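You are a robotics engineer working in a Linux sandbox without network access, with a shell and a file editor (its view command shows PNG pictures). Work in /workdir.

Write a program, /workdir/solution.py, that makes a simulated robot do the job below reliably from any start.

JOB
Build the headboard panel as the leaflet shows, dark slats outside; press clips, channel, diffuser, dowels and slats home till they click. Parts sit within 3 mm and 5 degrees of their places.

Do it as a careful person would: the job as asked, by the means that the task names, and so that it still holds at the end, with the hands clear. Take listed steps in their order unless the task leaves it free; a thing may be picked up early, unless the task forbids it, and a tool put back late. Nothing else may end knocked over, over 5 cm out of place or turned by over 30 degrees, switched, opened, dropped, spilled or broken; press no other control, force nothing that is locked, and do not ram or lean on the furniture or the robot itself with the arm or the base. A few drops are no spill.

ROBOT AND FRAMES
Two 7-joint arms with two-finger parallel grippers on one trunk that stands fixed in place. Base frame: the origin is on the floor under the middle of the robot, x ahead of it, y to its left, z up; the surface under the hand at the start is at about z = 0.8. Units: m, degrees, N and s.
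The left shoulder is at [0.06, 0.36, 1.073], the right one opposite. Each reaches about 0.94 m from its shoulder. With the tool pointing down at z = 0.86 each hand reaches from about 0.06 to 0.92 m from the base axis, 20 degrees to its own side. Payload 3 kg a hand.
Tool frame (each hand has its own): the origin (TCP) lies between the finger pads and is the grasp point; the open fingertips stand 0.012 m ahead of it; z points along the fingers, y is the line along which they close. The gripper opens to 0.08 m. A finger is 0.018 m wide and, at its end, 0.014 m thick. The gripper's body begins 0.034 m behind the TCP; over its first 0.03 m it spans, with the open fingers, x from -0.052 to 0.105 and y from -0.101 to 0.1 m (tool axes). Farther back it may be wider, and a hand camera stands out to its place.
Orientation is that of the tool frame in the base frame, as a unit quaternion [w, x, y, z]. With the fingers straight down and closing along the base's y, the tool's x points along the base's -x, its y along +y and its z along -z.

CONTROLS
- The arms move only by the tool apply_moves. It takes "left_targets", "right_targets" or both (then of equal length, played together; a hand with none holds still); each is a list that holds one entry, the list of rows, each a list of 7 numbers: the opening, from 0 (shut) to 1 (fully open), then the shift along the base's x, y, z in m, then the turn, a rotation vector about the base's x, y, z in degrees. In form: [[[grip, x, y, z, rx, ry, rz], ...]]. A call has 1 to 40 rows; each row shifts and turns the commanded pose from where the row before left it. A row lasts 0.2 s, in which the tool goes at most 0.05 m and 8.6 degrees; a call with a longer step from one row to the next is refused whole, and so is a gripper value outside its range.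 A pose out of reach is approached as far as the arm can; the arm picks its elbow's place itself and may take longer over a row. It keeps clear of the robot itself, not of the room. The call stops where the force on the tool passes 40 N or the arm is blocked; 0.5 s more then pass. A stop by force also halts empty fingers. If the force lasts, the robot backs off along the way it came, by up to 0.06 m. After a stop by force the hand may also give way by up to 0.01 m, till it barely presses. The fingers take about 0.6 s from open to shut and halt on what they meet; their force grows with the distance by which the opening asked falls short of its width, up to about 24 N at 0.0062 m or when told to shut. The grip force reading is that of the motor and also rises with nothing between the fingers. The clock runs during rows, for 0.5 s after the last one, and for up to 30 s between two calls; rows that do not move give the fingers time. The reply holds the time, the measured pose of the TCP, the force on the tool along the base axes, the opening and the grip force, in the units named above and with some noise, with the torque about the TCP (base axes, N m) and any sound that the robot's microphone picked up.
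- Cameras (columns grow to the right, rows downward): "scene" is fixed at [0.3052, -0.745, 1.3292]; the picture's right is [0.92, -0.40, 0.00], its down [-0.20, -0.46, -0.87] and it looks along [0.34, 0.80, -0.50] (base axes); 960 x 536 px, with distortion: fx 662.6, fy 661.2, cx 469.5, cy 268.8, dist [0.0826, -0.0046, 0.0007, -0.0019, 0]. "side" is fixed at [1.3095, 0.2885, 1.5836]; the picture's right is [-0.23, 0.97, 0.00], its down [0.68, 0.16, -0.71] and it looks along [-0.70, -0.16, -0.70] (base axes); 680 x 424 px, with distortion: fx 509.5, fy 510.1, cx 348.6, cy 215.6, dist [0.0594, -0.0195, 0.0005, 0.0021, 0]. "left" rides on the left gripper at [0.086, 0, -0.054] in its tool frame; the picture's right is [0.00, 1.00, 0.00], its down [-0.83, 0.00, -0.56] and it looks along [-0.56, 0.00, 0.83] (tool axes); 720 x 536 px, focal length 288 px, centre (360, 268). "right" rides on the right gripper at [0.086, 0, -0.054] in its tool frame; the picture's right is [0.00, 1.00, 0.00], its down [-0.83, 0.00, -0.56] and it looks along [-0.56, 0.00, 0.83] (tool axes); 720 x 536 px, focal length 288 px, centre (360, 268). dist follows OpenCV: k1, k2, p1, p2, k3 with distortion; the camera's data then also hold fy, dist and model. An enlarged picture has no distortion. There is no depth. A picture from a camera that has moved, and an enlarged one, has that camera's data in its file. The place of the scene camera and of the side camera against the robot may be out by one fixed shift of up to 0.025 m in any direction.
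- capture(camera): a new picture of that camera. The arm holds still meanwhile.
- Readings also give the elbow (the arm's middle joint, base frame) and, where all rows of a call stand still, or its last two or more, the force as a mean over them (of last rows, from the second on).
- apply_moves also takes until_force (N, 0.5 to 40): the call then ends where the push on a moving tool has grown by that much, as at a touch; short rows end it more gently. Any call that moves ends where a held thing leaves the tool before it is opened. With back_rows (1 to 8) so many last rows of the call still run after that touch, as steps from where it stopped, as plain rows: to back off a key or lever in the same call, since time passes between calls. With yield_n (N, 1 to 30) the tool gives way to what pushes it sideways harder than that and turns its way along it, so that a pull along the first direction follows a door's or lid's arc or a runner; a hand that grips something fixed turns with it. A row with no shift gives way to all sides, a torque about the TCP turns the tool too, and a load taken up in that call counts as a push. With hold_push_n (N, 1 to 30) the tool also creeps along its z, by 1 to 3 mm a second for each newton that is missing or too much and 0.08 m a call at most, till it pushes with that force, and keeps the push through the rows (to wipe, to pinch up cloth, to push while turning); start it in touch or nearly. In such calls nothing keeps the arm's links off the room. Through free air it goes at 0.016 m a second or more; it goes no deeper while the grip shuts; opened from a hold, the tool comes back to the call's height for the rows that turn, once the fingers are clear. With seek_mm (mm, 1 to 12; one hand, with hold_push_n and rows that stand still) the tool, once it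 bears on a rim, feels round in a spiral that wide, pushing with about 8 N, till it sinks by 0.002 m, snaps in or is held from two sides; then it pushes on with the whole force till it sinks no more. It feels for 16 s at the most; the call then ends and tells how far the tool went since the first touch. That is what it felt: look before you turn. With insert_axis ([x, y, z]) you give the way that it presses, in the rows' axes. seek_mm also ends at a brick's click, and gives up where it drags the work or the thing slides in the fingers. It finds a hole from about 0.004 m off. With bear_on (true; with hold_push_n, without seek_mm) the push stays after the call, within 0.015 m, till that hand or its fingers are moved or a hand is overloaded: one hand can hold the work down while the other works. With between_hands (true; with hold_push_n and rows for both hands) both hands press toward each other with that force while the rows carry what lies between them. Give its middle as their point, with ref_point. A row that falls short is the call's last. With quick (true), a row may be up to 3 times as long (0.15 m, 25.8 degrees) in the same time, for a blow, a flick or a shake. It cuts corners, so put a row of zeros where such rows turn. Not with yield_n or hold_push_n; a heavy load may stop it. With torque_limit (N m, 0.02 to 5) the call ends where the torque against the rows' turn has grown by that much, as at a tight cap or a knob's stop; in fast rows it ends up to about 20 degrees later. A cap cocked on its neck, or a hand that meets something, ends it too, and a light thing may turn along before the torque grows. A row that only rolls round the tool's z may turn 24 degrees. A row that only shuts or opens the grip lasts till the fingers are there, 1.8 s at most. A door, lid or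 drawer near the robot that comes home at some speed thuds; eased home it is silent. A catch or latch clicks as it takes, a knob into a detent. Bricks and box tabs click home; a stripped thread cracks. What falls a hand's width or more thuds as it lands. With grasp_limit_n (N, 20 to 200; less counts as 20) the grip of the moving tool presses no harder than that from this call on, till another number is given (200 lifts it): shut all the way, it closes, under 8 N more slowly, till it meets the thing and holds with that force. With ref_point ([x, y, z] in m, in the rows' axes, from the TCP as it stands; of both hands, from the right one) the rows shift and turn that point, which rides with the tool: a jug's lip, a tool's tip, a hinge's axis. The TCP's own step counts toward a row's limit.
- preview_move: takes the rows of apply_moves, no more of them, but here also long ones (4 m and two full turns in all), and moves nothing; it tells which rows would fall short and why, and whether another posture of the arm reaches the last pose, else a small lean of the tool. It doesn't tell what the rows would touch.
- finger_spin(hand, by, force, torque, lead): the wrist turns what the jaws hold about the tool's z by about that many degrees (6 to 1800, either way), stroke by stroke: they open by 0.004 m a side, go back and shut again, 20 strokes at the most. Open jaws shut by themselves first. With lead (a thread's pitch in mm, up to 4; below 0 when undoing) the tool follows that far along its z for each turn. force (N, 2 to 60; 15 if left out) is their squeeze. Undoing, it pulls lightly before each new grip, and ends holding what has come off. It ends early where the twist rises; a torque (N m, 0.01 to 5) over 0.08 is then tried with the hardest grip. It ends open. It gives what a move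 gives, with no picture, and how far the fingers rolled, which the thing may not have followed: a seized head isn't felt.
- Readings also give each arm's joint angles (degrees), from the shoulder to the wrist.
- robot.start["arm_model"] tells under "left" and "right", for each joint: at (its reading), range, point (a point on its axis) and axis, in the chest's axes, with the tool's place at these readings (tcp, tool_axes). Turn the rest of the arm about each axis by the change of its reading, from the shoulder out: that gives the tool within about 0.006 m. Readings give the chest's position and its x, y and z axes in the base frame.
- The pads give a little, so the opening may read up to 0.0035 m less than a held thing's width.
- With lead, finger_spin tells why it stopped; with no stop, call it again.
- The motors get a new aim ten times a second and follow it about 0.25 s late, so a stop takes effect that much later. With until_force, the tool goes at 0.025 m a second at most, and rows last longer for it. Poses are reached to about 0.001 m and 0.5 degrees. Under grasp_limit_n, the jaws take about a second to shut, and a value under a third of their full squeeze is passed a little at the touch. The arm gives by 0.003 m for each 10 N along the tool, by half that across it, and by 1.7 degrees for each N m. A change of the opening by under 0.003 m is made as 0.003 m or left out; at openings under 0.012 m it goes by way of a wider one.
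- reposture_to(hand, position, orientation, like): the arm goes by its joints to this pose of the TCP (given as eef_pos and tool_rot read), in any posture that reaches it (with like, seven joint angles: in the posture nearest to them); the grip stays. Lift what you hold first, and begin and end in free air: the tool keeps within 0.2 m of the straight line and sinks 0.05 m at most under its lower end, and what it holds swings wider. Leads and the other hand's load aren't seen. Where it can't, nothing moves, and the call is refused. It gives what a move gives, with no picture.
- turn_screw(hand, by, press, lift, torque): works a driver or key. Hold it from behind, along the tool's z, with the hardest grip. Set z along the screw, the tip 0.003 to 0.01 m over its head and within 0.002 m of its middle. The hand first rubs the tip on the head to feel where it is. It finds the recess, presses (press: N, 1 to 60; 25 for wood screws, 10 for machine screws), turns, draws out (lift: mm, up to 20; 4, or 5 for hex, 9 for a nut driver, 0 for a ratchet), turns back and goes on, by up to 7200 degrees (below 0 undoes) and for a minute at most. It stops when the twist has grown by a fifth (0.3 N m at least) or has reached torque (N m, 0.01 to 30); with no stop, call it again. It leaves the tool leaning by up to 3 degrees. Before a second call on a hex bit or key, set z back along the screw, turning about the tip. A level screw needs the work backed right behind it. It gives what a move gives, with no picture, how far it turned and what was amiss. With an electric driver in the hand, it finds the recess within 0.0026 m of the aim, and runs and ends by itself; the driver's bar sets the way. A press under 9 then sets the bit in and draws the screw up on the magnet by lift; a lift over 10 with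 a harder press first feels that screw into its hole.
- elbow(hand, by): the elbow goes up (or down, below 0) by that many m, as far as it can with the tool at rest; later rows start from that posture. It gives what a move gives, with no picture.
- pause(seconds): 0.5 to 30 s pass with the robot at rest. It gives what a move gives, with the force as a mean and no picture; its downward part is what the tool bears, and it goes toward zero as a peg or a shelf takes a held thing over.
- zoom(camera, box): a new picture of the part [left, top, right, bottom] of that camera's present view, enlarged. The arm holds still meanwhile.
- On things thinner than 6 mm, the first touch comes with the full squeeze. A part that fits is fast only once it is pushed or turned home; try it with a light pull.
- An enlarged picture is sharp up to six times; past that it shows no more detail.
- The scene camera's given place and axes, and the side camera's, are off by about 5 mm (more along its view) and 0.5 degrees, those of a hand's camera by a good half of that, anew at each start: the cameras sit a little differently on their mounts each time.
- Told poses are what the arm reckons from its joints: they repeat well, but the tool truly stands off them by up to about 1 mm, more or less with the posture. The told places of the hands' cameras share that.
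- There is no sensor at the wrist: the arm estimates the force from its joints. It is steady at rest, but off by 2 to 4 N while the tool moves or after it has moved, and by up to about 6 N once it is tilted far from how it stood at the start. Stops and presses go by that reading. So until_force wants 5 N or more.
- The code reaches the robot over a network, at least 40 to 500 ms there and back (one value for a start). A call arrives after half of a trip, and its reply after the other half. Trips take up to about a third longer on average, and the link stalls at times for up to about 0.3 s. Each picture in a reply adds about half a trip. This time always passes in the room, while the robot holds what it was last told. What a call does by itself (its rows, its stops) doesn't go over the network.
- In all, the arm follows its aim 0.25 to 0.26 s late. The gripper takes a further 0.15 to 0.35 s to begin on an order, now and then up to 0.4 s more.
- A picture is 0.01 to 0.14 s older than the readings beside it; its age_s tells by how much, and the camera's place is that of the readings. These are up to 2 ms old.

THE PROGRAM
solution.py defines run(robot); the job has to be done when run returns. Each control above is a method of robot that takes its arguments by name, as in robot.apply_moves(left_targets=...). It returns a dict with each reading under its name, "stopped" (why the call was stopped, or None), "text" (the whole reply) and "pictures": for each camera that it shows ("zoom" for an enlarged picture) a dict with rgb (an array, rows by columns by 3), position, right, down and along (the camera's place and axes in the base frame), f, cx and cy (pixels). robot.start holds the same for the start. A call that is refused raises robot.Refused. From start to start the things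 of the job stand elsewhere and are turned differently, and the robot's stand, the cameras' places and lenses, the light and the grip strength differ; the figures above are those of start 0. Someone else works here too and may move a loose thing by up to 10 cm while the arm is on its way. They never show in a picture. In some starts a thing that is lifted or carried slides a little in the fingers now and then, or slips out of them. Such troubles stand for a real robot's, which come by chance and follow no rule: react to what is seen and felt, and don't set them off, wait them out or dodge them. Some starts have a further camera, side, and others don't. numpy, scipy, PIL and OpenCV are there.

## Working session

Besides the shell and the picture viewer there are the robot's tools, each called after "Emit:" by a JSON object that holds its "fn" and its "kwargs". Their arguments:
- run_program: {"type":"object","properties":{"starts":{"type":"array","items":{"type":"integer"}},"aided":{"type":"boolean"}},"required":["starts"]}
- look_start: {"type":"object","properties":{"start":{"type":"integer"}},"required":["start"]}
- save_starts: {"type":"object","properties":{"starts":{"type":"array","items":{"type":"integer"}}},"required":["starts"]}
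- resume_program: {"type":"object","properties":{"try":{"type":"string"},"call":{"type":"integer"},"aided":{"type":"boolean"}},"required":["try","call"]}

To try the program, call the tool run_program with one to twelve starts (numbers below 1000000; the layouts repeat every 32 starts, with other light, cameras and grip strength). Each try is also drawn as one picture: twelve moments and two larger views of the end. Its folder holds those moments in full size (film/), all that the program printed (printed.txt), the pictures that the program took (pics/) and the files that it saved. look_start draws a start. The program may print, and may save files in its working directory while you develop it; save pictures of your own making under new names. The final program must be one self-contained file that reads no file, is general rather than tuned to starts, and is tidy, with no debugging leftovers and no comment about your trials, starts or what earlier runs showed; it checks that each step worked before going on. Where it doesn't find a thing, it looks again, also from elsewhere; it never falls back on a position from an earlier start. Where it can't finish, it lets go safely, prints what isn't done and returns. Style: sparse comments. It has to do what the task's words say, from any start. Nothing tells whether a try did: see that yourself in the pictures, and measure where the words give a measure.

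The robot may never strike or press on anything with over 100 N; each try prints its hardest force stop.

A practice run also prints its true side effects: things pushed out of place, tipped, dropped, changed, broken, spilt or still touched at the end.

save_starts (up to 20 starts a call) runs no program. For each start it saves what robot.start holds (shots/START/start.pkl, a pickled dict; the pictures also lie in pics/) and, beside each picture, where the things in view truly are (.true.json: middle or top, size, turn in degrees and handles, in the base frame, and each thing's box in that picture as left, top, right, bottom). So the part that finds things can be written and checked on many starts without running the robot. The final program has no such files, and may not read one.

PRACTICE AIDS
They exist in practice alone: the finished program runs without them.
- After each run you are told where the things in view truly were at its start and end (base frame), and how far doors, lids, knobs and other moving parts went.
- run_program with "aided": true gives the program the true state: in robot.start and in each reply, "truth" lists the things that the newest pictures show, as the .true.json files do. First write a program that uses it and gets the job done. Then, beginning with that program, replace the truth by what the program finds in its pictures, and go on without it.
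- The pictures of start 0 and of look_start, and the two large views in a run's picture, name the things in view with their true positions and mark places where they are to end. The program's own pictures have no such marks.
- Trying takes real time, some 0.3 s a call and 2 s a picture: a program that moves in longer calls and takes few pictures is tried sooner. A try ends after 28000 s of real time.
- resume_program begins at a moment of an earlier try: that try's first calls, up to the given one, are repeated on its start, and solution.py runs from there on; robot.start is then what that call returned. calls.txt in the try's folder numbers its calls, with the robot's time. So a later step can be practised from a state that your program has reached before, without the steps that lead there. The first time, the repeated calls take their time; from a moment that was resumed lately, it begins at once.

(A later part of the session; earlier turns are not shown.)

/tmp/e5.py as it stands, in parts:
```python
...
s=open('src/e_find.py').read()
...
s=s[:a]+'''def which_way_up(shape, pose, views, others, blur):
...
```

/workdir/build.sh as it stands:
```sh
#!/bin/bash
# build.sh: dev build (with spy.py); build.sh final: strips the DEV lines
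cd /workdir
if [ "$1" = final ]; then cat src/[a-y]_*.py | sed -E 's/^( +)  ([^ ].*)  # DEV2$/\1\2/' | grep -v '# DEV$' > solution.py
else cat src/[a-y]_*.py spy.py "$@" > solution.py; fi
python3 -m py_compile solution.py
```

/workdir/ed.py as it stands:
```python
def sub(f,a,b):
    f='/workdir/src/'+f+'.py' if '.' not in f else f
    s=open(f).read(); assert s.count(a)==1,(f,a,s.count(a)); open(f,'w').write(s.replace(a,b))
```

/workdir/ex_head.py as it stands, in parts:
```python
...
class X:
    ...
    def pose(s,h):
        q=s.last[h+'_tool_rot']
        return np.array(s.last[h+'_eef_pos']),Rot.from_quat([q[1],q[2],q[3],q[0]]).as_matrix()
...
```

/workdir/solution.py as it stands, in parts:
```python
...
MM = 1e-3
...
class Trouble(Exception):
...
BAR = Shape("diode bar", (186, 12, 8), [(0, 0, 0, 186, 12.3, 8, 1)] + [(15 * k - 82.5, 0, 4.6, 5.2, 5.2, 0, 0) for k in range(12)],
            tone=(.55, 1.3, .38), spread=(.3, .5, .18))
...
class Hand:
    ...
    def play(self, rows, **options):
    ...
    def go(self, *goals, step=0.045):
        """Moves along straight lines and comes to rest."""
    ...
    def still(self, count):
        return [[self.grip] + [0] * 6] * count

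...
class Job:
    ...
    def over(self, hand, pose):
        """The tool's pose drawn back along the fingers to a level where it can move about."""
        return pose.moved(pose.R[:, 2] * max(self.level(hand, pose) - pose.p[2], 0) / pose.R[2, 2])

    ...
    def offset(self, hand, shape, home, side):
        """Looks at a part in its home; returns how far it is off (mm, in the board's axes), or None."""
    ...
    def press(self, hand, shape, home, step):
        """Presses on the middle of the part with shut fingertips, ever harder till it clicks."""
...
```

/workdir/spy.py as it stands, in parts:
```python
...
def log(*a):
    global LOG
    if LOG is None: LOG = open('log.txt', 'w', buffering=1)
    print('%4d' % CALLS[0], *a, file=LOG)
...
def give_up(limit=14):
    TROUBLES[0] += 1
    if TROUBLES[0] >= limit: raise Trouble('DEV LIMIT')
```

```bash
cd /workdir && ls runs | tail -12; ls runs/* -d | tail -3; ls runs/$(ls runs | tail -1); grep -H -B2 -A1 '   top ' runs/02[0-4]*/log.txt runs/02[0-4]*/*/log.txt 2>/dev/null | cut -c1-170 | head -90
```

```text
025_start163
025_start164
025_start168
025_start169
025_start173
025_start174
025_start175
026_start160
027_start166
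028_start166
029_start160
030_start166
runs/028_start166
runs/029_start160
runs/030_start166
calls.txt
film
film.png
log.txt
pics
printed.txt
solution.py
state_0378.pkl
state_0382.pkl
state_0409.pkl
state_0439.pkl
state_0470.pkl
state_0503.pkl
state_0520.pkl
state_0550.pkl
state_0555.pkl
state_0588.pkl
state_0625.pkl
state_0653.pkl
state_0660.pkl
state_0688.pkl
state_0694.pkl
state_0758.pkl
state_0775.pkl
state_0792.pkl
state_0836.pkl
state_0894.pkl
state_0950.pkl
state_1021.pkl
state_1079.pkl
state_1149.pkl
state_1153.pkl
state_1200.pkl
state_1265.pkl
state_1334.pkl
state_1338.pkl
state_1388.pkl
state_1446.pkl
trace.txt
views.pkl
runs/021_start72/log.txt- 398 board right [0.6 0.4 0. ] yaw -0.21 q 0.61
runs/021_start72/log.txt- 398 placed dowel gaps [ 0.   0.1  3.7 -0.1 -0.3  3.7] worth 0.71 felt False
runs/021_start72/log.txt: 401    top [ 0.2 -0.3  3.3] [0.7 0.8 7.6] 4 
runs/021_start72/log.txt: 402    top [ 0.4 -0.2  3.1] [-0.3  0.8 15.9] 4 
runs/021_start72/log.txt: 403    top [ 0.  -0.1  0. ] [ 0.1  0.7 18. ] 5 
runs/021_start72/log.txt- 406 board right [-0.1 -0.1 -0.1] yaw -0.20 q 0.62
--
runs/021_start72/log.txt- 452 board right [ 0.6 -0.5  0.1] yaw -0.20 q 0.68
runs/021_start72/log.txt- 452 placed dowel gaps [ 0.1  0.   3.8 -0.1  0.2  3.8] worth 0.77 felt False
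runs/021_start72/log.txt: 455    top [-0.2  0.9  3.4] [-0.1 -1.3  7.8] 5 
runs/021_start72/log.txt: 456    top [0.4 1.1 3.2] [-1.3 -1.6 17.8] 5 
runs/021_start72/log.txt: 457    top [-0.2  0.7 -0.5] [-1.1 -0.7 19.2] 6 
runs/021_start72/log.txt- 460 board right [-0.2  0.1 -0.2] yaw -0.17 q 0.69
--
runs/021_start72/log.txt- 602 board right [-0.   0.3 -0.1] yaw -0.20 q 0.67
runs/021_start72/log.txt- 602 placed dowel gaps [-0.9 -0.2  4.4 -1.   0.   4.4] worth 0.80 felt False
runs/021_start72/log.txt: 605    top [-0.1  0.3  3.4] [-0.3 -1.3  8. ] 7 
runs/021_start72/log.txt: 606    top [0.2 0.7 3.2] [-0.9 -1.9 16.9] 7 
runs/021_start72/log.txt: 607    top [-0.4  0.4  0. ] [ 1.6 -0.4 17.8] 8 
runs/021_start72/log.txt- 610 board right [ 0.1 -0.3 -0.2] yaw -0.23 q 0.68
--
runs/021_start72/log.txt- 665 board right [0.4 0.2 0.2] yaw -0.21 q 0.69
runs/021_start72/log.txt- 665 placed dowel gaps [-0.8 -0.2  4.6 -1.1 -0.   4.6] worth 0.80 felt False
runs/021_start72/log.txt: 668    top [ 0.8 -0.1  3.5] [ 0.1 -0.6  7.7] 8 
runs/021_start72/log.txt: 669    top [0.9 0.3 3.1] [-0.4 -0.8 15.4] 8 
runs/021_start72/log.txt: 670    top [ 0.6  0.4 -0.4] [-0.2 -1.3 17.5] 9 
runs/021_start72/log.txt- 673 board right [-0.3  0.1 -0.3] yaw -0.22 q 0.68
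--
runs/021_start72/log.txt- 779 board right [-0.1  0.1  0.2] yaw -0.20 q 0.63
runs/021_start72/log.txt- 779 placed dowel gaps [-0.9  0.3  4.6 -0.9  0.3  4.6] worth 0.78 felt False
runs/021_start72/log.txt: 782    top [ 0.5 -0.1  4. ] [1.6 0.8 7.8] 9 
runs/021_start72/log.txt: 783    top [ 0.9 -0.   3.8] [ 0.9  0.5 15.9] 9 
runs/021_start72/log.txt: 784    top [ 0.9 -0.3  0.8] [-0.6  0.4 17. ] 10 
runs/021_start72/log.txt- 787 board right [ 0.1 -0.1  0.2] yaw -0.18 q 0.66
--
runs/021_start72/log.txt- 858 board right [-0.1  0.2  0.1] yaw -0.25 q 0.67
runs/021_start72/log.txt- 858 placed dowel gaps [ 0.2  0.   3.8 -0.1  0.1  3.8] worth 0.75 felt False
runs/021_start72/log.txt: 861    top [-0.2  0.6  3.6] [0.8 0.4 6.5] 10 
runs/021_start72/log.txt: 862    top [0.3 1.  3.4] [-1.3 -0.7 14.5] 10 
runs/021_start72/log.txt: 863    top [-0.3  0.6  0.4] [-0.4 -0.1 16.9] 11 
runs/021_start72/log.txt- 866 board right [ 0.2 -0.   0.1] yaw -0.23 q 0.68
--
runs/021_start77/log.txt- 410 board right [-0.2  0.1  0. ] yaw 0.04 q 0.59
runs/021_start77/log.txt- 410 placed dowel gaps [ 1.5  0.1  3.7  0.6 -0.1  3.8] worth 0.79 felt False
runs/021_start77/log.txt: 413    top [0.5 0.5 3.9] [0.1 1.7 6. ] 6 
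runs/021_start77/log.txt: 414    top [0.5 0.8 3.7] [-0.5  1.5 14.9] 6 
runs/021_start77/log.txt: 415    top [-0.5  0.8 -0.4] [ 0.   0.8 16. ] 7 
runs/021_start77/log.txt- 418 board right [ 0.2 -0.  -0.1] yaw 0.11 q 0.59
--
runs/021_start77/log.txt- 470 board right [0.3 0.1 0.2] yaw 0.07 q 0.62
runs/021_start77/log.txt- 470 placed dowel gaps [1.  0.2 3.9 0.6 0.4 3.9] worth 0.84 felt False
runs/021_start77/log.txt: 473    top [-0.1 -0.1  3.6] [0.3 0.1 4.7] 7 
runs/021_start77/log.txt: 474    top [0.3 0.6 3.4] [-0.4 -1.2 13.5] 7 
runs/021_start77/log.txt: 475    top [0.6 0.6 3.1] [ 0.2 -0.3 20.5] 7 
runs/021_start77/log.txt: 476    top [-0.1  0.5 -0.5] [-2.3 -0.5 23.1] 8 
runs/021_start77/log.txt- 479 board right [ 0.1  0.1 -0.2] yaw 0.05 q 0.62
--
runs/021_start77/log.txt- 530 board right [ 0.4  0.2 -0.1] yaw 0.04 q 0.63
runs/021_start77/log.txt- 530 placed dowel gaps [ 0.6 -0.1  4.1 -0.5  0.2  4.1] worth 0.79 felt False
runs/021_start77/log.txt: 533    top [0.4 0.1 3.8] [0.9 0.4 5.5] 8 
runs/021_start77/log.txt: 534    top [-0.3  0.1  3.4] [-0.6  0.7 13.2] 8 
runs/021_start77/log.txt: 535    top [-0.   0.1  0.6] [-1.1  0.3 15.4] 9 
runs/021_start77/log.txt- 538 board right [-0.3  0.4  0.1] yaw 0.07 q 0.66
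--
runs/021_start77/log.txt- 596 board right [ 0.2 -0.1  0.1] yaw 0.20 q 0.57
runs/021_start77/log.txt- 596 placed dowel gaps [ 1.1 -0.2  3.1  0.6 -0.3  3.1] worth 0.77 felt False
runs/021_start77/log.txt: 599    top [ 0.1 -0.1  3.3] [0.3 1.5 5.3] 9 
runs/021_start77/log.txt: 600    top [ 0.3 -0.1  3.1] [-0.3  1.  13.5] 9 
runs/021_start77/log.txt: 601    top [-0.  -0.3  0.8] [-1.1  1.5 16.2] 9 
runs/021_start77/log.txt: 602    top [-0.3 -0.2 -0.9] [-1.1  1.2 21.9] 10 
runs/021_start77/log.txt- 605 board right [ 0.1 -0.1  0. ] yaw 0.21 q 0.57
--
runs/021_start77/log.txt- 671 board right [ 0.  -0.2  0.1] yaw 0.14 q 0.58
runs/021_start77/log.txt- 671 placed dowel gaps [-0.2  0.5  2.9  0.3 -0.3  2.9] worth 0.77 felt False
runs/021_start77/log.txt: 674    top [ 0.4 -0.4  3.2] [-0.4  1.2  5.3] 10 
runs/021_start77/log.txt: 675    top [ 0.4 -0.3  3.1] [-1.6  0.7 13.2] 10 
runs/021_start77/log.txt: 676    top [ 0.6 -0.   2.9] [-1.9  1.2 18.7] 10 
runs/021_start77/log.txt: 677    top [ 0.3 -0.3 -0.6] [-0.8  0.  21.1] 11 
runs/021_start77/log.txt- 680 board right [-0.1 -0.1 -0.2] yaw 0.11 q 0.57
--
runs/021_start78/log.txt- 250 board right [-0.1 -0.   0.2] yaw 0.01 q 0.62
runs/021_start78/log.txt- 250 placed diffuser gaps [-0.2  0.1  0.1 -0.2 -0.5  1.4] worth 0.88 felt False
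runs/021_start78/log.txt: 253    top [0.  0.3 0.6] [-0.9 -1.   8.2] 3 
runs/021_start78/log.txt: 254    top [0.1 0.4 0.4] [-2.4 -2.4 17.2] 3 
runs/021_start78/log.txt: 255    top [ 0.1  0.2 -0.5] [-2.6 -2.9 22.3] 4 
runs/021_start78/log.txt- 258 board right [-0.  -0.  -0.3] yaw 0.02 q 0.61
--
runs/021_start78/log.txt- 310 board right [ 0.4 -0.2  0.1] yaw 0.04 q 0.62
runs/021_start78/log.txt- 310 placed dowel gaps [ 0.1 -0.   1.3 -0.2  0.   1.3] worth 0.78 felt False
runs/021_start78/log.txt: 313    top [-0.1  0.1  1.1] [-0.2 -1.3  7.5] 4 
```

```bash
cd /workdir && cat ed.py lg.sh ev.py st.py; free -m; nproc; df -h . | tail -1
```

```text
def sub(f,a,b):
    f='/workdir/src/'+f+'.py' if '.' not in f else f
    s=open(f).read(); assert s.count(a)==1,(f,a,s.count(a)); open(f,'w').write(s.replace(a,b))
r=${1:-$(ls -d runs/* | tail -1)}; grep -v "^at\|^shut\|^rest\|^up.*\[\]$\|^carried.*\[\]$" $r/log.txt | sed 's/guess.*//; s/stopped in row/stop/; s/(\(right\|left\) hand): the force on the tool changed by as much as was asked; the/UF/; s/ \[\]$//' | cut -c1-200
import sys,re,glob
for d in sorted(glob.glob('/workdir/runs/%s*'%sys.argv[1])):
    print('==',d.split('/')[-1]); out=[]; last=None
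    for l in open(d+'/log.txt'):
        c=l[:5].strip(); t=l[5:].strip()
        if t.startswith('DROP'): out.append('\n  %s DROP %s:'%(c,t[5:].split(' row')[0]))
        elif t.startswith('TROUBLE'):
            t=t[8:]
            k=[v for a,v in (('slipped','slip'),('left the tool','SLIP'),('not where','notwhere'),('can be gripped','nogrip'),('not right','badgrip'),('in the way of the fingers','fingers'),('in the way','inway'),('not seen well','unseen'),('does not sit','notsit'),('come along','stuck'),('falls short','short'),('stopped','STOP')) if a in t]
            out.append(' %s:%s'%(c,k[0] if k else t[:30]))
        elif t.startswith('FAILED'): out.append(' '+t+'\n ')
        elif t.startswith('--- advance'):
            k=t[12:].split(' cpu')[0]
            if k!=last and out and not out[-1].startswith(' ok') and 'FAILED' not in out[-1]: out.append(' ok@%s'%c)
            last=k
    print(''.join(out))
import sys,re,glob
for d in sorted(glob.glob('/workdir/runs/%s*'%sys.argv[1])):
    print(d.split('/')[-1]); cur=''; 
    for l in open(d+'/log.txt'):
        m=re.match(r'\s*(\d+) held (\w+) (\w+)',l)
        if m: who=m.group(2)[0]+' '+m.group(3)[:5]
        m=re.match(r'\s*(\d+)\s+(hover|touch|dither|seek|push \d+|top) \[([^\]]*)\].*?(?:snaps (\d+)|\] (\d+))',l)
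        if m:
            v=[float(x) for x in m.group(3).split()]; k=m.group(2)
            if k=='hover': cur+=' %4s %-7s'%(m.group(1),who); sn=m.group(4)
            elif k=='top': cur+=' top%.0f%s'%(v[2],'*' if m.group(5)!=sn else '')
            else: cur+=' %s(%.1f,%.1f,%.1f)%s'%(k.replace('push ','p')[:3] if k[0]=='p' else k[0],*v,'*' if m.group(4)!=sn else '')
        m=re.match(r'\s*(\d+) placed .*gaps \[([^\]]*)\] worth (\S+)',l)
        if m:
            v=[float(x) for x in m.group(2).split()]; cur+=' => z%.1f w%s'%(max(v[2],v[5]),m.group(3))
        if ('--- advance' in l or 'TROUBLE' in l) and cur:
            if len(sys.argv)<3 or re.search(sys.argv[2],cur): print(cur)
            cur=''
    if cur and (len(sys.argv)<3 or re.search(sys.argv[2],cur)): print(cur)
               total        used        free      shared  buff/cache   available
Mem:            3984         306        3713          13         176        3677
Swap:              0           0           0
2
/dev/vda        252G  8.2G   74G  11% /
```

```bash
cd /workdir && for s in 101 105; do grep -n 'felt False' runs/022_start$s/log.txt | awk -F: '{print $2}' | awk '{print $1}' | tr '\n' ' '; echo; done; python3 st.py 022_start101 'top.*top.*top.*top.*top' ; python3 st.py 022_start105 'top.*top.*top.*top.*top'; python3 st.py 024 'top.*top.*top.*top.*top'; grep -h -c 'heard.*snap' runs/02[24]*/trace.txt | tr '\n' ' '; cat runs/022_start10[15]/printed.txt
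```

```text
403 462 520 573 711 794 805 813 820 865 
244 300 349 360 369 376 424 481 533 582 660 733 
022_start101
  784 r dowel t(0.2,0.1,11.0) d(0.1,0.3,6.3) p13(0.4,0.1,4.4) p18(0.7,-0.0,0.6) => z0.5 w0.74 top1* top1* top-0* top-0* top-1* top-0* => z-0.5 w0.74 top-1* top-1* top-0* => z-0.9 w0.73 top-1* top-1* => z0.1 w0.75
022_start105
  340 l dowel t(-0.3,-0.2,7.0) p13(0.6,0.2,4.3) p18(0.8,0.3,0.1) => z1.1 w0.78 top0* top0* top-0* top-0* top-0* top-1* => z-0.8 w0.66 top-1* top-1* top-2* top-1* => z-1.2 w0.80 top-1* top-1* => z-0.9 w0.80
024_start160
024_start161
024_start162
024_start163
024_start166
024_start167
024_start168
024_start169
024_start170
024_start173
024_start174
024_start175
16 16 16 16 16 16 16 15 11 16 0 16 0 16 16 0 0 16 0 0 0 One dowel is in its place and was pressed hard, but no click was heard.
The panel is assembled.
One dowel is in its place and was pressed hard, but no click was heard.
The panel is assembled.
```

```bash
cd /workdir && sed -n '/^ 784/,/^ 825/p' runs/022_start101/log.txt | cut -c1-150 | head -24; grep 'heard' runs/022_start101/trace.txt | sed 's/\(^[0-9]*\) .*\(heard.*\)/\1 \2/' | cut -c1-100; grep -n 'snaps' sol_022.py | head -20
```

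```text
 784    hover [ 0.2  0.1 15.3] F [-0.2  1.2 -0.1] w 9.0 snaps 10 
 785    touch [ 0.2  0.1 11. ] F [-0.6  1.2 -0.5] w 9.0 snaps 10 stopped in row 5 (right hand): the force on the tool changed
 786    dither [0.1 0.3 6.3] F [-2.4 -0.1  4.5] w 9.0 snaps 10 
 787    push 13 [0.4 0.1 4.4] F [-2.8  0.  12.8] w 9.0 snaps 10 
 788    push 18 [ 0.7 -0.   0.6] F [ 1.   1.3 13.9] w 9.0 snaps 10 
 794 board right [-0.1  0.4  0.1] yaw 0.16 q 0.63
 794 placed dowel gaps [-0.1 -0.6  0.5  0.1  0.2  0.5] worth 0.74 felt False
 797    top [-0.5  0.1  0.9] [0.3 0.4 7.3] 11 
 798    top [-0.2  0.7  0.6] [-1.1 -0.6 13.3] 11 
 799    top [-0.3  0.8 -0.3] [-1.4 -1.1 20.5] 11 
 800    top [-0.4  1.  -0.4] [-3.4 -2.7 27.5] 11 
 801    top [-0.4  1.1 -0.6] [-5.4 -2.9 36. ] 11 
 802    top [ 0.5  1.1 -0.4] [1.1 0.7 2.4] 11 stopped in row 3 (right hand): the force on the tool passed its limit 
 805 board right [ 0.2 -0.1 -0.2] yaw 0.15 q 0.62
 805 placed dowel gaps [-0.   0.3 -0.5 -0.3  0.2 -0.5] worth 0.74 felt False
 808    top [ 0.1  0.2 -0.8] [-2.2 -0.7 15.7] 11 
 809    top [ 0.2  0.9 -1.2] [-2.1 -1.1 29.6] 11 
 810    top [ 1.7  1.3 -0.5] [-0.2  0.3  1.2] 11 stopped in row 4 (right hand): the force on the tool passed its limit 
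 813 board right [-0.1  0.2  0.3] yaw 0.10 q 0.61
 813 placed dowel gaps [-0.1  0.5 -0.9 -0.1  0.  -0.9] worth 0.73 felt False
 816    top [ 0.4  0.3 -1.3] [-2.4 -1.5 25. ] 11 
 817    top [ 2.3  0.5 -1.1] [-0.9 -5.   7.1] 11 stopped in row 4 (right hand): the force on the tool passed its limit 
 820 board right [ 0.2 -0.2  0.1] yaw 0.12 q 0.65
 820 placed dowel gaps [-0.6  1.5  0.1 -0.3  0.2  0.1] worth 0.75 felt False
146 heard: snap']
264 heard: snap']
295 heard: snap']
347 heard: snap']
409 heard: snap']
467 heard: snap']
525 heard: snap']
578 heard: snap']
643 heard: snap']
716 heard: snap']
796 heard: snap', "stopped in row 11 (right hand): the force on the tool changed by as much as was a
871 heard: snap']
899 heard: snap']
925 heard: snap']
953 heard: snap']
982 heard: snap']
392:    snaps = 0
411:        Hand.snaps += "snap" in reply["text"].partition("heard")[2]
509:        before = self.snaps
514:        return self.snaps > before
1487:        rel = lambda tag: log("  ", tag, (hand.pose.p - goal.p) / MM, "F", hand.force, "w %.1f" % (hand.width / MM), "snaps", hand.snaps, (hand.stopped or "")[:60])  # DEV
1489:        snaps = hand.snaps
1505:            if hand.snaps > snaps or height() < -2:
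1510:        self.felt_home = hand.snaps > snaps or not fitting.clicks and height() < 1.6
1537:        row, snaps = [0, *(step * (0.15 * hand.inward - UP)), 0, 0, 0], hand.snaps
1540:            log("   top", (hand.pose.p - tool.p) / MM, hand.force, hand.snaps, (hand.stopped or "")[:70])  # DEV
1541:            if not free or hand.snaps > snaps:
1543:        self.felt_home |= hand.snaps > snaps
```

```bash
cd /workdir && python3 - <<'E'
from ed import sub
sub('h_job','''        """Presses on the middle of the part with shut fingertips, ever harder till it clicks."""''','''        """Presses on the part's middle with shut fingertips, ever harder till it clicks; returns how high (mm) it stays."""''')
sub('h_job','''FITTINGS[shape].clicks
        for _ in range(int(9 * MM / step) + 1 if clicks else 1):
            free = hand.play([row] * 3 + hand.still(1))
''','''FITTINGS[shape].clicks
        lowest = hand.pose.p[2]
        for _ in range(int(9 * MM / step) + 1 if clicks else 1):
            free = hand.play([row] * 3 + hand.still(1))
            lowest = min(lowest, hand.pose.p[2])
''')
sub('h_job','''        hand.go(self.over(hand, tool), step=0.015)

    def secure''','''        hand.go(self.over(hand, tool), step=0.015)
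        return (lowest - tool.p[2]) / MM

    def secure''')
sub('h_job','''        for step in (1.5 * MM, 3 * MM, 5 * MM, None):
            gaps = self.offset(hand, shape, home, 1)
''','''        proud = 0.0
        for step in (1.5 * MM, 3 * MM, 5 * MM, None):
            gaps = self.offset(hand, shape, home, 1)
''')
sub('h_job','''            if gaps is None or gaps[:2].max() > 2.8 or gaps[2] > 2.2 and (step is None or shape is BAR):
                self.tried = None
                raise Trouble("the %s does not sit in its place" % shape.name)
            if gaps[2] <= 2.2 and (tried.felt or not clicks or step is None):
                break
            self.press(hand, shape, home, step)
''','''            down = gaps is not None and gaps[2] <= 2.2 and (tried.felt or proud <= 2.2)
            if gaps is None or gaps[:2].max() > 2.8 or not down and (step is None or shape is BAR):
                self.tried = None
                raise Trouble("the %s does not sit in its place" % shape.name)
            if down and (tried.felt or not clicks or step is None):
                break
            proud = self.press(hand, shape, home, step)
''')
E
./build.sh final && cp solution.py final_a.py && grep -n 'log(\|seen(\|traceback\|DEV\|Spy\|restore\|give_up' solution.py; python3 -m pyflakes solution.py 2>&1 | head; tail -20 solution.py; grep -n 'as trouble' solution.py; grep -n 'before' solution.py | head -20
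```

```text
136:        gaps = np.log(rgb + 4) - np.float32(self.neutral + shape.tone) @ np.linalg.inv(TONES)
720:    found = np.log(rgb + 4) @ TONES
python3.13: No module named pyflakes


FINGERTIPS = Shape("fingertips", (18, 38, 23))
TWIST = np.outer((8, 8, -8, -8, -8, -8, 8, 8, 0), (0, 0, 0, 0, 0, 1))
CIRCLE = np.pad(np.diff(np.r_[[[0, 0, 0]], circle(8)[0], [[1, 0, 0], [0, 0, 0]]], axis=0) * 0.9 * MM, ((0, 0), (0, 3)))


def run(robot):
    job = Job(robot)
    try:
        job.prepare()
        for shape, homes in STEPS:
            job.complete(shape, list(homes))
        for hand in job.hands:
            job.park(hand)
        print("The panel is assembled.")
    except job.mishaps as trouble:
        job.recover([])
        missing = ", ".join("%d x %s" % (job.wanted[shape], shape.name) for shape, _ in STEPS if job.wanted[shape])
        print("Stopped, because %s. Not fitted: %s." % (trouble, missing))
1820:                except self.mishaps as trouble:
1835:            except self.mishaps as trouble:
1870:    except job.mishaps as trouble:
1385:        before = thing.pose
1390:            self.mirages.append(Thing(shape, before))
1400:        before, outline = freedom(thing, obstacles), thing.pose @ block(thing.shape.size, 5 * MM)
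1409:                yield after - before - 4 * abs(shift @ way - 0.03) - 25 * fall - 0.5 * rolling - repeats, mover, shift
1661:            before = hand.board
1662:            if not self.track_board(hand, view) or np.linalg.norm(hand.board.p - before.p) > 5 * MM or not self.ways(hand, [home]):
```

```bash
cd /workdir && python3 - <<'E'
from ed import sub
sub('h_job','''                except self.mishaps as trouble:
                    log("recover:", trouble)  # DEV
''','''                except self.mishaps:
                    log("recover:", traceback.format_exc(0))  # DEV
''')
sub('h_job','''                give_up()  # DEV
''','''                give_up()  # DEV
                print("Setback: %s." % trouble)
''')
E
./build.sh
```

```text
(no output)
```

Emit:
{"fn": "run_program", "kwargs": {"starts": [193,195,196,205,207,206,200,201]}}

```text
start 193: the program ran to its end; ended at 1682 s after 864 calls; force stops 0; side effects: none; picture: runs/031_start193/film.png
truly, at the start (base frame, m): oak edge rail middle [0.69, -0.395, 0.82], turned 0.0 degrees; oak edge rail middle [0.67, -0.458, 0.82], turned -172.0 degrees; yellow diode bar middle [0.753, -0.286, 0.813], turned 89.0 degrees; steel channel clip middle [0.543, -0.225, 0.817], turned 19.0 degrees; steel channel clip middle [0.594, -0.293, 0.817], turned 58.0 degrees; aluminium light channel middle [0.795, -0.231, 0.816], turned 80.0 degrees; opal diffuser middle [0.725, -0.339, 0.815], turned -90.0 degrees; slat dowel middle [0.607, 0.33, 0.814], turned 10.0 degrees; slat dowel middle [0.652, 0.312, 0.814], turned -46.0 degrees; slat dowel middle [0.622, 0.421, 0.805], turned 105.0 degrees; slat dowel middle [0.548, 0.359, 0.814], turned 38.0 degrees; slat dowel middle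 [0.523, 0.27, 0.805], turned -145.0 degrees; slat dowel middle [0.542, 0.098, 0.814], turned -74.0 degrees; slat dowel middle [0.609, 0.239, 0.814], turned -14.0 degrees; slat dowel middle [0.597, 0.154, 0.814], turned 10.0 degrees; pale oak slat middle [0.786, 0.31, 0.818], turned -83.0 degrees
truly, at the end (base frame, m): oak edge rail middle [0.584, -0.05, 0.838], turned 90.0 degrees; oak edge rail middle [0.799, -0.051, 0.838], turned -90.0 degrees; yellow diode bar middle [0.691, -0.05, 0.837], turned 90.0 degrees; steel channel clip middle [0.636, -0.05, 0.835], turned 90.0 degrees; steel channel clip middle [0.746, -0.05, 0.835], turned 90.0 degrees; aluminium light channel middle [0.691, -0.05, 0.839], turned 90.0 degrees; opal diffuser middle [0.691, -0.05, 0.85], turned -90.0 degrees; slat dowel middle [0.631, 0.054, 0.83], turned 16.0 degrees; slat dowel middle [0.751, -0.102, 0.83], turned 15.0 degrees; slat dowel middle [0.751, -0.154, 0.83], turned -1.0 degrees; slat dowel middle [0.631, -0.154, 0.83], turned -14.0 degrees; slat dowel middle [0.631, -0.102, 0.83], turned -1.0 degrees; slat dowel middle [0.751, 0.054, 0.83], turned 17.0 degrees; slat dowel middle [0.631, 0.002, 0.831], turned -15.0 degrees; slat dowel middle [0.751, 0.002, 0.83], turned -16.0 degrees; pale oak slat middle [0.691, -0.102, 0.836], turned -90.0 degrees
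The panel is assembled.

start 195: the program ran to its end; ended at 2036 s after 931 calls; force stops 0; side effects: none; picture: runs/031_start195/film.png
truly, at the start (base frame, m): oak edge rail middle [0.69, -0.245, 0.82], turned 0.0 degrees; oak edge rail middle [0.69, -0.3, 0.82], turned 0.0 degrees; yellow diode bar middle [0.725, -0.137, 0.813], turned -90.0 degrees; steel channel clip middle [0.532, -0.026, 0.814], turned 62.0 degrees; steel channel clip middle [0.582, -0.134, 0.817], turned -87.0 degrees; aluminium light channel middle [0.725, -0.085, 0.816], turned -90.0 degrees; opal diffuser middle [0.725, -0.189, 0.815], turned -90.0 degrees; slat dowel middle [0.822, 0.402, 0.814], turned 57.0 degrees; slat dowel middle [0.701, 0.423, 0.814], turned -21.0 degrees; slat dowel middle [0.673, 0.418, 0.814], turned -77.0 degrees; slat dowel middle [0.779, 0.576, 0.805], turned -106.0 degrees; slat dowel middle [0.609, 0.309, 0.814], turned 55.0 degrees; slat dowel middle [0.525, 0.291, 0.805], turned 143.0 degrees; slat dowel middle [0.644, 0.389, 0.814], turned 88.0 degrees; slat dowel middle [0.523, 0.47, 0.805], turned 130.0 degrees; pale oak slat middle [0.643, 0.565, 0.816], turned -9.0 degrees
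truly, at the end (base frame, m): oak edge rail middle [0.584, 0.101, 0.838], turned 90.0 degrees; oak edge rail middle [0.799, 0.1, 0.838], turned 90.0 degrees; yellow diode bar middle [0.691, 0.101, 0.837], turned -90.0 degrees; steel channel clip middle [0.746, 0.101, 0.835], turned -90.0 degrees; steel channel clip middle [0.636, 0.101, 0.835], turned -90.0 degrees; aluminium light channel middle [0.691, 0.101, 0.839], turned -90.0 degrees; opal diffuser middle [0.691, 0.101, 0.85], turned -90.0 degrees; slat dowel middle [0.751, 0.204, 0.83], turned -16.0 degrees; slat dowel middle [0.631, 0.153, 0.83], turned -14.0 degrees; slat dowel middle [0.751, 0.049, 0.83], turned 15.0 degrees; slat dowel middle [0.631, -0.003, 0.83], turned 2.0 degrees; slat dowel middle [0.751, -0.003, 0.831], turned 17.0 degrees; slat dowel middle [0.751, 0.153, 0.831], turned -105.0 degrees; slat dowel middle [0.631, 0.205, 0.83], turned 14.0 degrees; slat dowel middle [0.631, 0.049, 0.83], turned -165.0 degrees; pale oak slat middle [0.691, 0.153, 0.836], turned -90.0 degrees
The panel is assembled.

start 196: the program ran to its end; ended at 2749 s after 1273 calls; force stops 0; side effects: none; picture: runs/031_start196/film.png
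truly, at the start (base frame, m): oak edge rail middle [0.69, -0.445, 0.82], turned 0.0 degrees; oak edge rail middle [0.69, -0.5, 0.82], turned 0.0 degrees; yellow diode bar middle [0.734, -0.321, 0.813], turned 90.0 degrees; steel channel clip middle [0.534, -0.314, 0.815], turned -133.0 degrees; steel channel clip middle [0.577, -0.391, 0.817], turned 127.0 degrees; aluminium light channel middle [0.725, -0.285, 0.816], turned -90.0 degrees; opal diffuser middle [0.725, -0.389, 0.815], turned -90.0 degrees; slat dowel middle [0.544, 0.306, 0.814], turned 4.0 degrees; slat dowel middle [0.694, 0.364, 0.805], turned 54.0 degrees; slat dowel middle [0.665, 0.376, 0.805], turned 165.0 degrees; slat dowel middle [0.521, 0.292, 0.805], turned -40.0 degrees; slat dowel middle [0.525, -0.116, 0.805], turned -145.0 degrees; slat dowel middle [0.61, 0.133, 0.814], turned -9.0 degrees; slat dowel middle [0.53, 0.096, 0.81], turned 150.0 degrees; slat dowel middle [0.528, 0.232, 0.805], turned 7.0 degrees; pale oak slat middle [0.725, 0.285, 0.818], turned -90.0 degrees
truly, at the end (base frame, m): oak edge rail middle [0.582, -0.1, 0.838], turned 90.0 degrees; oak edge rail middle [0.799, -0.099, 0.838], turned 90.0 degrees; yellow diode bar middle [0.691, -0.099, 0.837], turned 90.0 degrees; steel channel clip middle [0.636, -0.099, 0.835], turned -90.0 degrees; steel channel clip middle [0.746, -0.099, 0.835], turned 90.0 degrees; aluminium light channel middle [0.691, -0.099, 0.839], turned -90.0 degrees; opal diffuser middle [0.691, -0.099, 0.85], turned -90.0 degrees; slat dowel middle [0.751, -0.047, 0.83], turned -14.0 degrees; slat dowel middle [0.751, -0.203, 0.831], turned -164.0 degrees; slat dowel middle [0.751, -0.151, 0.83], turned -75.0 degrees; slat dowel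 middle [0.631, -0.203, 0.83], turned 75.0 degrees; slat dowel middle [0.526, -0.12, 0.805], turned -145.0 degrees; slat dowel middle [0.631, -0.047, 0.83], turned -15.0 degrees; slat dowel middle [0.631, -0.151, 0.83], turned 13.0 degrees; slat dowel middle [0.631, 0.005, 0.83], turned 18.0 degrees; pale oak slat middle [0.725, 0.285, 0.818], turned -90.0 degrees
Setback: the grip on the dowel is not right.
Setback: no dowel is found that can be gripped.
Setback: no dowel is found that can be gripped.
Setback: no dowel is found that can be gripped.
Setback: no dowel is found that can be gripped.
Setback: no dowel is found that can be gripped.
Setback: no dowel is found that can be gripped.
Stopped, because the dowel cannot be brought home. Not fitted: 1 x dowel, 2 x pale slat, 2 x dark slat.

start 205: the program ran to its end; ended at 1811 s after 986 calls; force stops 0; side effects: none; picture: runs/031_start205/film.png
truly, at the start (base frame, m): oak edge rail middle [0.64, -0.295, 0.82], turned 0.0 degrees; oak edge rail middle [0.605, -0.383, 0.82], turned 157.0 degrees; yellow diode bar middle [0.675, -0.187, 0.813], turned -90.0 degrees; steel channel clip middle [0.518, -0.11, 0.817], turned -48.0 degrees; steel channel clip middle [0.502, -0.238, 0.817], turned 19.0 degrees; aluminium light channel middle [0.675, -0.135, 0.816], turned -90.0 degrees; opal diffuser middle [0.675, -0.239, 0.815], turned -90.0 degrees; slat dowel middle [0.576, 0.518, 0.805], turned -17.0 degrees; slat dowel middle [0.47, 0.458, 0.805], turned 148.0 degrees; slat dowel middle [0.611, 0.477, 0.814], turned -20.0 degrees; slat dowel middle [0.47, 0.345, 0.805], turned -170.0 degrees; slat dowel middle [0.55, 0.211, 0.814], turned -15.0 degrees; slat dowel middle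 [0.497, 0.319, 0.814], turned -16.0 degrees; slat dowel middle [0.465, 0.254, 0.805], turned 131.0 degrees; slat dowel middle [0.499, 0.215, 0.814], turned -32.0 degrees; pale oak slat middle [0.823, 0.545, 0.814], turned 17.0 degrees
truly, at the end (base frame, m): oak edge rail middle [0.534, 0.051, 0.838], turned 90.0 degrees; oak edge rail middle [0.749, 0.051, 0.838], turned -90.0 degrees; yellow diode bar middle [0.64, 0.051, 0.837], turned -90.0 degrees; steel channel clip middle [0.586, 0.051, 0.835], turned -90.0 degrees; steel channel clip middle [0.696, 0.051, 0.835], turned 90.0 degrees; aluminium light channel middle [0.641, 0.051, 0.839], turned -90.0 degrees; opal diffuser middle [0.641, 0.051, 0.85], turned -90.0 degrees; slat dowel middle [0.581, 0.103, 0.831], turned -1.0 degrees; slat dowel middle [0.581, -0.053, 0.83], turned -165.0 degrees; slat dowel middle [0.581, -0.001, 0.83], turned 15.0 degrees; slat dowel middle [0.581, 0.155, 0.83], turned 164.0 degrees; slat dowel middle [0.701, 0.103, 0.83], turned 167.0 degrees; slat dowel middle [0.701, -0.053, 0.83], turned 18.0 degrees; slat dowel middle [0.701, 0.155, 0.83], turned -75.0 degrees; slat dowel middle [0.701, -0.001, 0.831], turned 17.0 degrees; pale oak slat middle [0.641, -0.001, 0.836], turned 90.0 degrees
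The panel is assembled.

start 207: the program ran to its end; ended at 2442 s after 1191 calls; force stops 0; side effects: none; picture: runs/031_start207/film.png
truly, at the start (base frame, m): oak edge rail middle [0.64, -0.295, 0.82], turned 0.0 degrees; oak edge rail middle [0.64, -0.35, 0.82], turned 0.0 degrees; yellow diode bar middle [0.675, -0.187, 0.813], turned -90.0 degrees; steel channel clip middle [0.503, -0.133, 0.817], turned -91.0 degrees; steel channel clip middle [0.51, -0.235, 0.817], turned 27.0 degrees; aluminium light channel middle [0.675, -0.135, 0.816], turned -90.0 degrees; opal diffuser middle [0.675, -0.239, 0.815], turned -90.0 degrees; slat dowel middle [0.512, 0.518, 0.805], turned 122.0 degrees; slat dowel middle [0.577, 0.513, 0.805], turned 153.0 degrees; slat dowel middle [0.493, 0.417, 0.814], turned 156.0 degrees; slat dowel middle [0.579, 0.462, 0.814], turned -20.0 degrees; slat dowel middle [0.536, 0.192, 0.814], turned -91.0 degrees; slat dowel middle [0.472, 0.415, 0.805], turned -148.0 degrees; slat dowel middle [0.477, 0.191, 0.805], turned 172.0 degrees; slat dowel middle [0.499, 0.022, 0.814], turned -115.0 degrees; pale oak slat middle [0.744, 0.51, 0.809], turned 89.0 degrees
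truly, at the end (base frame, m): oak edge rail middle [0.534, 0.05, 0.838], turned 90.0 degrees; oak edge rail middle [0.749, 0.05, 0.838], turned 90.0 degrees; yellow diode bar middle [0.64, 0.051, 0.837], turned -90.0 degrees; steel channel clip middle [0.696, 0.05, 0.835], turned -90.0 degrees; steel channel clip middle [0.586, 0.05, 0.835], turned 90.0 degrees; aluminium light channel middle [0.641, 0.05, 0.839], turned -90.0 degrees; opal diffuser middle [0.641, 0.05, 0.85], turned -90.0 degrees; slat dowel middle [0.581, -0.054, 0.83], turned 1.0 degrees; slat dowel middle [0.581, -0.002, 0.83], turned -2.0 degrees; slat dowel middle [0.701, -0.054, 0.83], turned -15.0 degrees; slat dowel middle [0.581, 0.102, 0.83], turned 15.0 degrees; slat dowel middle [0.701, 0.102, 0.83], turned 15.0 degrees; slat dowel middle [0.582, 0.154, 0.831], turned -1.0 degrees; slat dowel middle [0.701, -0.002, 0.83], turned 18.0 degrees; slat dowel middle [0.701, 0.154, 0.83], turned 16.0 degrees; pale oak slat middle [0.641, 0.102, 0.836], turned 90.0 degrees
Setback: the dowel is not where it was.
Setback: the dowel is not where it was.
The panel is assembled.

start 206: the program ran to its end; ended at 1693 s after 903 calls; force stops 0; side effects: none; picture: runs/031_start206/film.png
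truly, at the start (base frame, m): oak edge rail middle [0.64, -0.395, 0.82], turned 0.0 degrees; oak edge rail middle [0.64, -0.45, 0.82], turned 0.0 degrees; yellow diode bar middle [0.675, -0.287, 0.813], turned -90.0 degrees; steel channel clip middle [0.506, -0.263, 0.817], turned 120.0 degrees; steel channel clip middle [0.503, -0.341, 0.817], turned 39.0 degrees; aluminium light channel middle [0.675, -0.235, 0.816], turned -90.0 degrees; opal diffuser middle [0.675, -0.339, 0.815], turned -90.0 degrees; slat dowel middle [0.601, 0.427, 0.805], turned -38.0 degrees; slat dowel middle [0.733, 0.416, 0.805], turned -134.0 degrees; slat dowel middle [0.484, 0.386, 0.805], turned 108.0 degrees; slat dowel middle [0.722, 0.302, 0.814], turned -86.0 degrees; slat dowel middle [0.55, 0.2, 0.814], turned 23.0 degrees; slat dowel middle [0.502, 0.053, 0.814], turned 15.0 degrees; slat dowel middle [0.48, 0.045, 0.805], turned -178.0 degrees; slat dowel middle [0.559, 0.101, 0.814], turned -87.0 degrees; pale oak slat middle [0.675, 0.335, 0.818], turned -90.0 degrees
truly, at the end (base frame, m): oak edge rail middle [0.533, -0.05, 0.838], turned 90.0 degrees; oak edge rail middle [0.748, -0.05, 0.838], turned 90.0 degrees; yellow diode bar middle [0.641, -0.05, 0.837], turned -91.0 degrees; steel channel clip middle [0.696, -0.051, 0.835], turned 90.0 degrees; steel channel clip middle [0.586, -0.05, 0.835], turned 90.0 degrees; aluminium light channel middle [0.641, -0.05, 0.839], turned -90.0 degrees; opal diffuser middle [0.641, -0.05, 0.85], turned -90.0 degrees; slat dowel middle [0.701, -0.155, 0.83], turned 10.0 degrees; slat dowel middle [0.581, -0.154, 0.83], turned 2.0 degrees; slat dowel middle [0.581, -0.102, 0.83], turned -44.0 degrees; slat dowel middle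 [0.581, 0.054, 0.831], turned -15.0 degrees; slat dowel middle [0.701, -0.103, 0.83], turned -17.0 degrees; slat dowel middle [0.701, 0.053, 0.83], turned -30.0 degrees; slat dowel middle [0.701, 0.001, 0.83], turned -45.0 degrees; slat dowel middle [0.581, 0.002, 0.831], turned -15.0 degrees; pale oak slat middle [0.641, 0.002, 0.836], turned -90.0 degrees
The panel is assembled.

start 200: the program ran to its end; ended at 2124 s after 1022 calls; force stops 3, the hardest at 45 N; side effects: none; picture: runs/031_start200/film.png
truly, at the start (base frame, m): oak edge rail middle [0.64, -0.395, 0.82], turned 0.0 degrees; oak edge rail middle [0.691, -0.45, 0.82], turned 179.0 degrees; yellow diode bar middle [0.709, -0.297, 0.813], turned 85.0 degrees; steel channel clip middle [0.51, -0.445, 0.817], turned 63.0 degrees; steel channel clip middle [0.542, -0.324, 0.817], turned -136.0 degrees; aluminium light channel middle [0.675, -0.235, 0.816], turned -90.0 degrees; opal diffuser middle [0.675, -0.339, 0.815], turned -90.0 degrees; slat dowel middle [0.713, 0.403, 0.805], turned -118.0 degrees; slat dowel middle [0.512, 0.429, 0.805], turned -146.0 degrees; slat dowel middle [0.595, 0.41, 0.805], turned 132.0 degrees; slat dowel middle [0.647, 0.415, 0.805], turned 0.0 degrees; slat dowel middle [0.474, 0.207, 0.805], turned -61.0 degrees; slat dowel middle [0.47, 0.182, 0.805], turned 115.0 degrees; slat dowel middle [0.466, 0.221, 0.805], turned 115.0 degrees; slat dowel middle [0.482, 0.015, 0.805], turned -169.0 degrees; pale oak slat middle [0.675, 0.335, 0.818], turned -90.0 degrees
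truly, at the end (base frame, m): oak edge rail middle [0.75, -0.049, 0.838], turned 90.0 degrees; oak edge rail middle [0.534, -0.049, 0.838], turned -90.0 degrees; yellow diode bar middle [0.641, -0.049, 0.837], turned 90.0 degrees; steel channel clip middle [0.696, -0.049, 0.835], turned 90.0 degrees; steel channel clip middle [0.586, -0.049, 0.835], turned -90.0 degrees; aluminium light channel middle [0.641, -0.049, 0.839], turned -90.0 degrees; opal diffuser middle [0.641, -0.049, 0.85], turned -90.0 degrees; slat dowel middle [0.701, -0.153, 0.83], turned 165.0 degrees; slat dowel middle [0.581, -0.101, 0.83], turned -4.0 degrees; slat dowel middle [0.581, 0.055, 0.83], turned 45.0 degrees; slat dowel middle [0.581, 0.003, 0.83], turned -75.0 degrees; slat dowel middle [0.701, 0.055, 0.83], turned 15.0 degrees; slat dowel middle [0.581, -0.153, 0.83], turned -45.0 degrees; slat dowel middle [0.701, 0.003, 0.83], turned 167.0 degrees; slat dowel middle [0.701, -0.101, 0.83], turned -16.0 degrees; pale oak slat middle [0.641, 0.003, 0.836], turned -90.0 degrees
Setback: something is in the way of the fingers at the dowel.
Setback: the left arm was stopped: stopped in row 3 (left hand): the held thing left the tool; the commanded pose is now the measured one.
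Setback: the left arm was stopped: stopped in row 5 (left hand): the held thing left the tool; the commanded pose is now the measured one.
One dark slat is in its place and was pressed hard, but no click was heard.
The panel is assembled.

start 201: the program ran to its end; ended at 1575 s after 880 calls; force stops 0; side effects: none; picture: runs/031_start201/film.png
truly, at the start (base frame, m): oak edge rail middle [0.69, -0.395, 0.82], turned 0.0 degrees; oak edge rail middle [0.69, -0.45, 0.82], turned 0.0 degrees; yellow diode bar middle [0.725, -0.265, 0.813], turned -89.0 degrees; steel channel clip middle [0.545, -0.232, 0.817], turned -65.0 degrees; steel channel clip middle [0.55, -0.3, 0.817], turned 58.0 degrees; aluminium light channel middle [0.725, -0.235, 0.816], turned -90.0 degrees; opal diffuser middle [0.725, -0.339, 0.815], turned -90.0 degrees; slat dowel middle [0.6, 0.428, 0.805], turned 78.0 degrees; slat dowel middle [0.818, 0.426, 0.805], turned 96.0 degrees; slat dowel middle [0.635, 0.374, 0.814], turned -99.0 degrees; slat dowel middle [0.556, 0.352, 0.814], turned -1.0 degrees; slat dowel middle [0.544, 0.156, 0.814], turned 38.0 degrees; slat dowel middle [0.519, 0.331, 0.805], turned -79.0 degrees; slat dowel middle [0.53, 0.191, 0.805], turned 173.0 degrees; slat dowel middle [0.517, -0.078, 0.805], turned -117.0 degrees; pale oak slat middle [0.725, 0.335, 0.818], turned -90.0 degrees
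truly, at the end (base frame, m): oak edge rail middle [0.583, -0.05, 0.838], turned 90.0 degrees; oak edge rail middle [0.799, -0.049, 0.838], turned 90.0 degrees; yellow diode bar middle [0.691, -0.05, 0.837], turned -90.0 degrees; steel channel clip middle [0.746, -0.05, 0.835], turned -90.0 degrees; steel channel clip middle [0.636, -0.05, 0.835], turned 90.0 degrees; aluminium light channel middle [0.691, -0.05, 0.839], turned -90.0 degrees; opal diffuser middle [0.691, -0.05, 0.85], turned -90.0 degrees; slat dowel middle [0.631, -0.154, 0.83], turned -1.0 degrees; slat dowel middle [0.751, -0.154, 0.83], turned -1.0 degrees; slat dowel middle [0.631, -0.102, 0.83], turned 17.0 degrees; slat dowel middle [0.631, 0.002, 0.83], turned 19.0 degrees; slat dowel middle [0.751, 0.054, 0.83], turned -15.0 degrees; slat dowel middle [0.751, -0.102, 0.83], turned 15.0 degrees; slat dowel middle [0.631, 0.054, 0.83], turned 75.0 degrees; slat dowel middle [0.751, 0.002, 0.831], turned 136.0 degrees; pale oak slat middle [0.691, -0.102, 0.836], turned -90.0 degrees
The panel is assembled.
```

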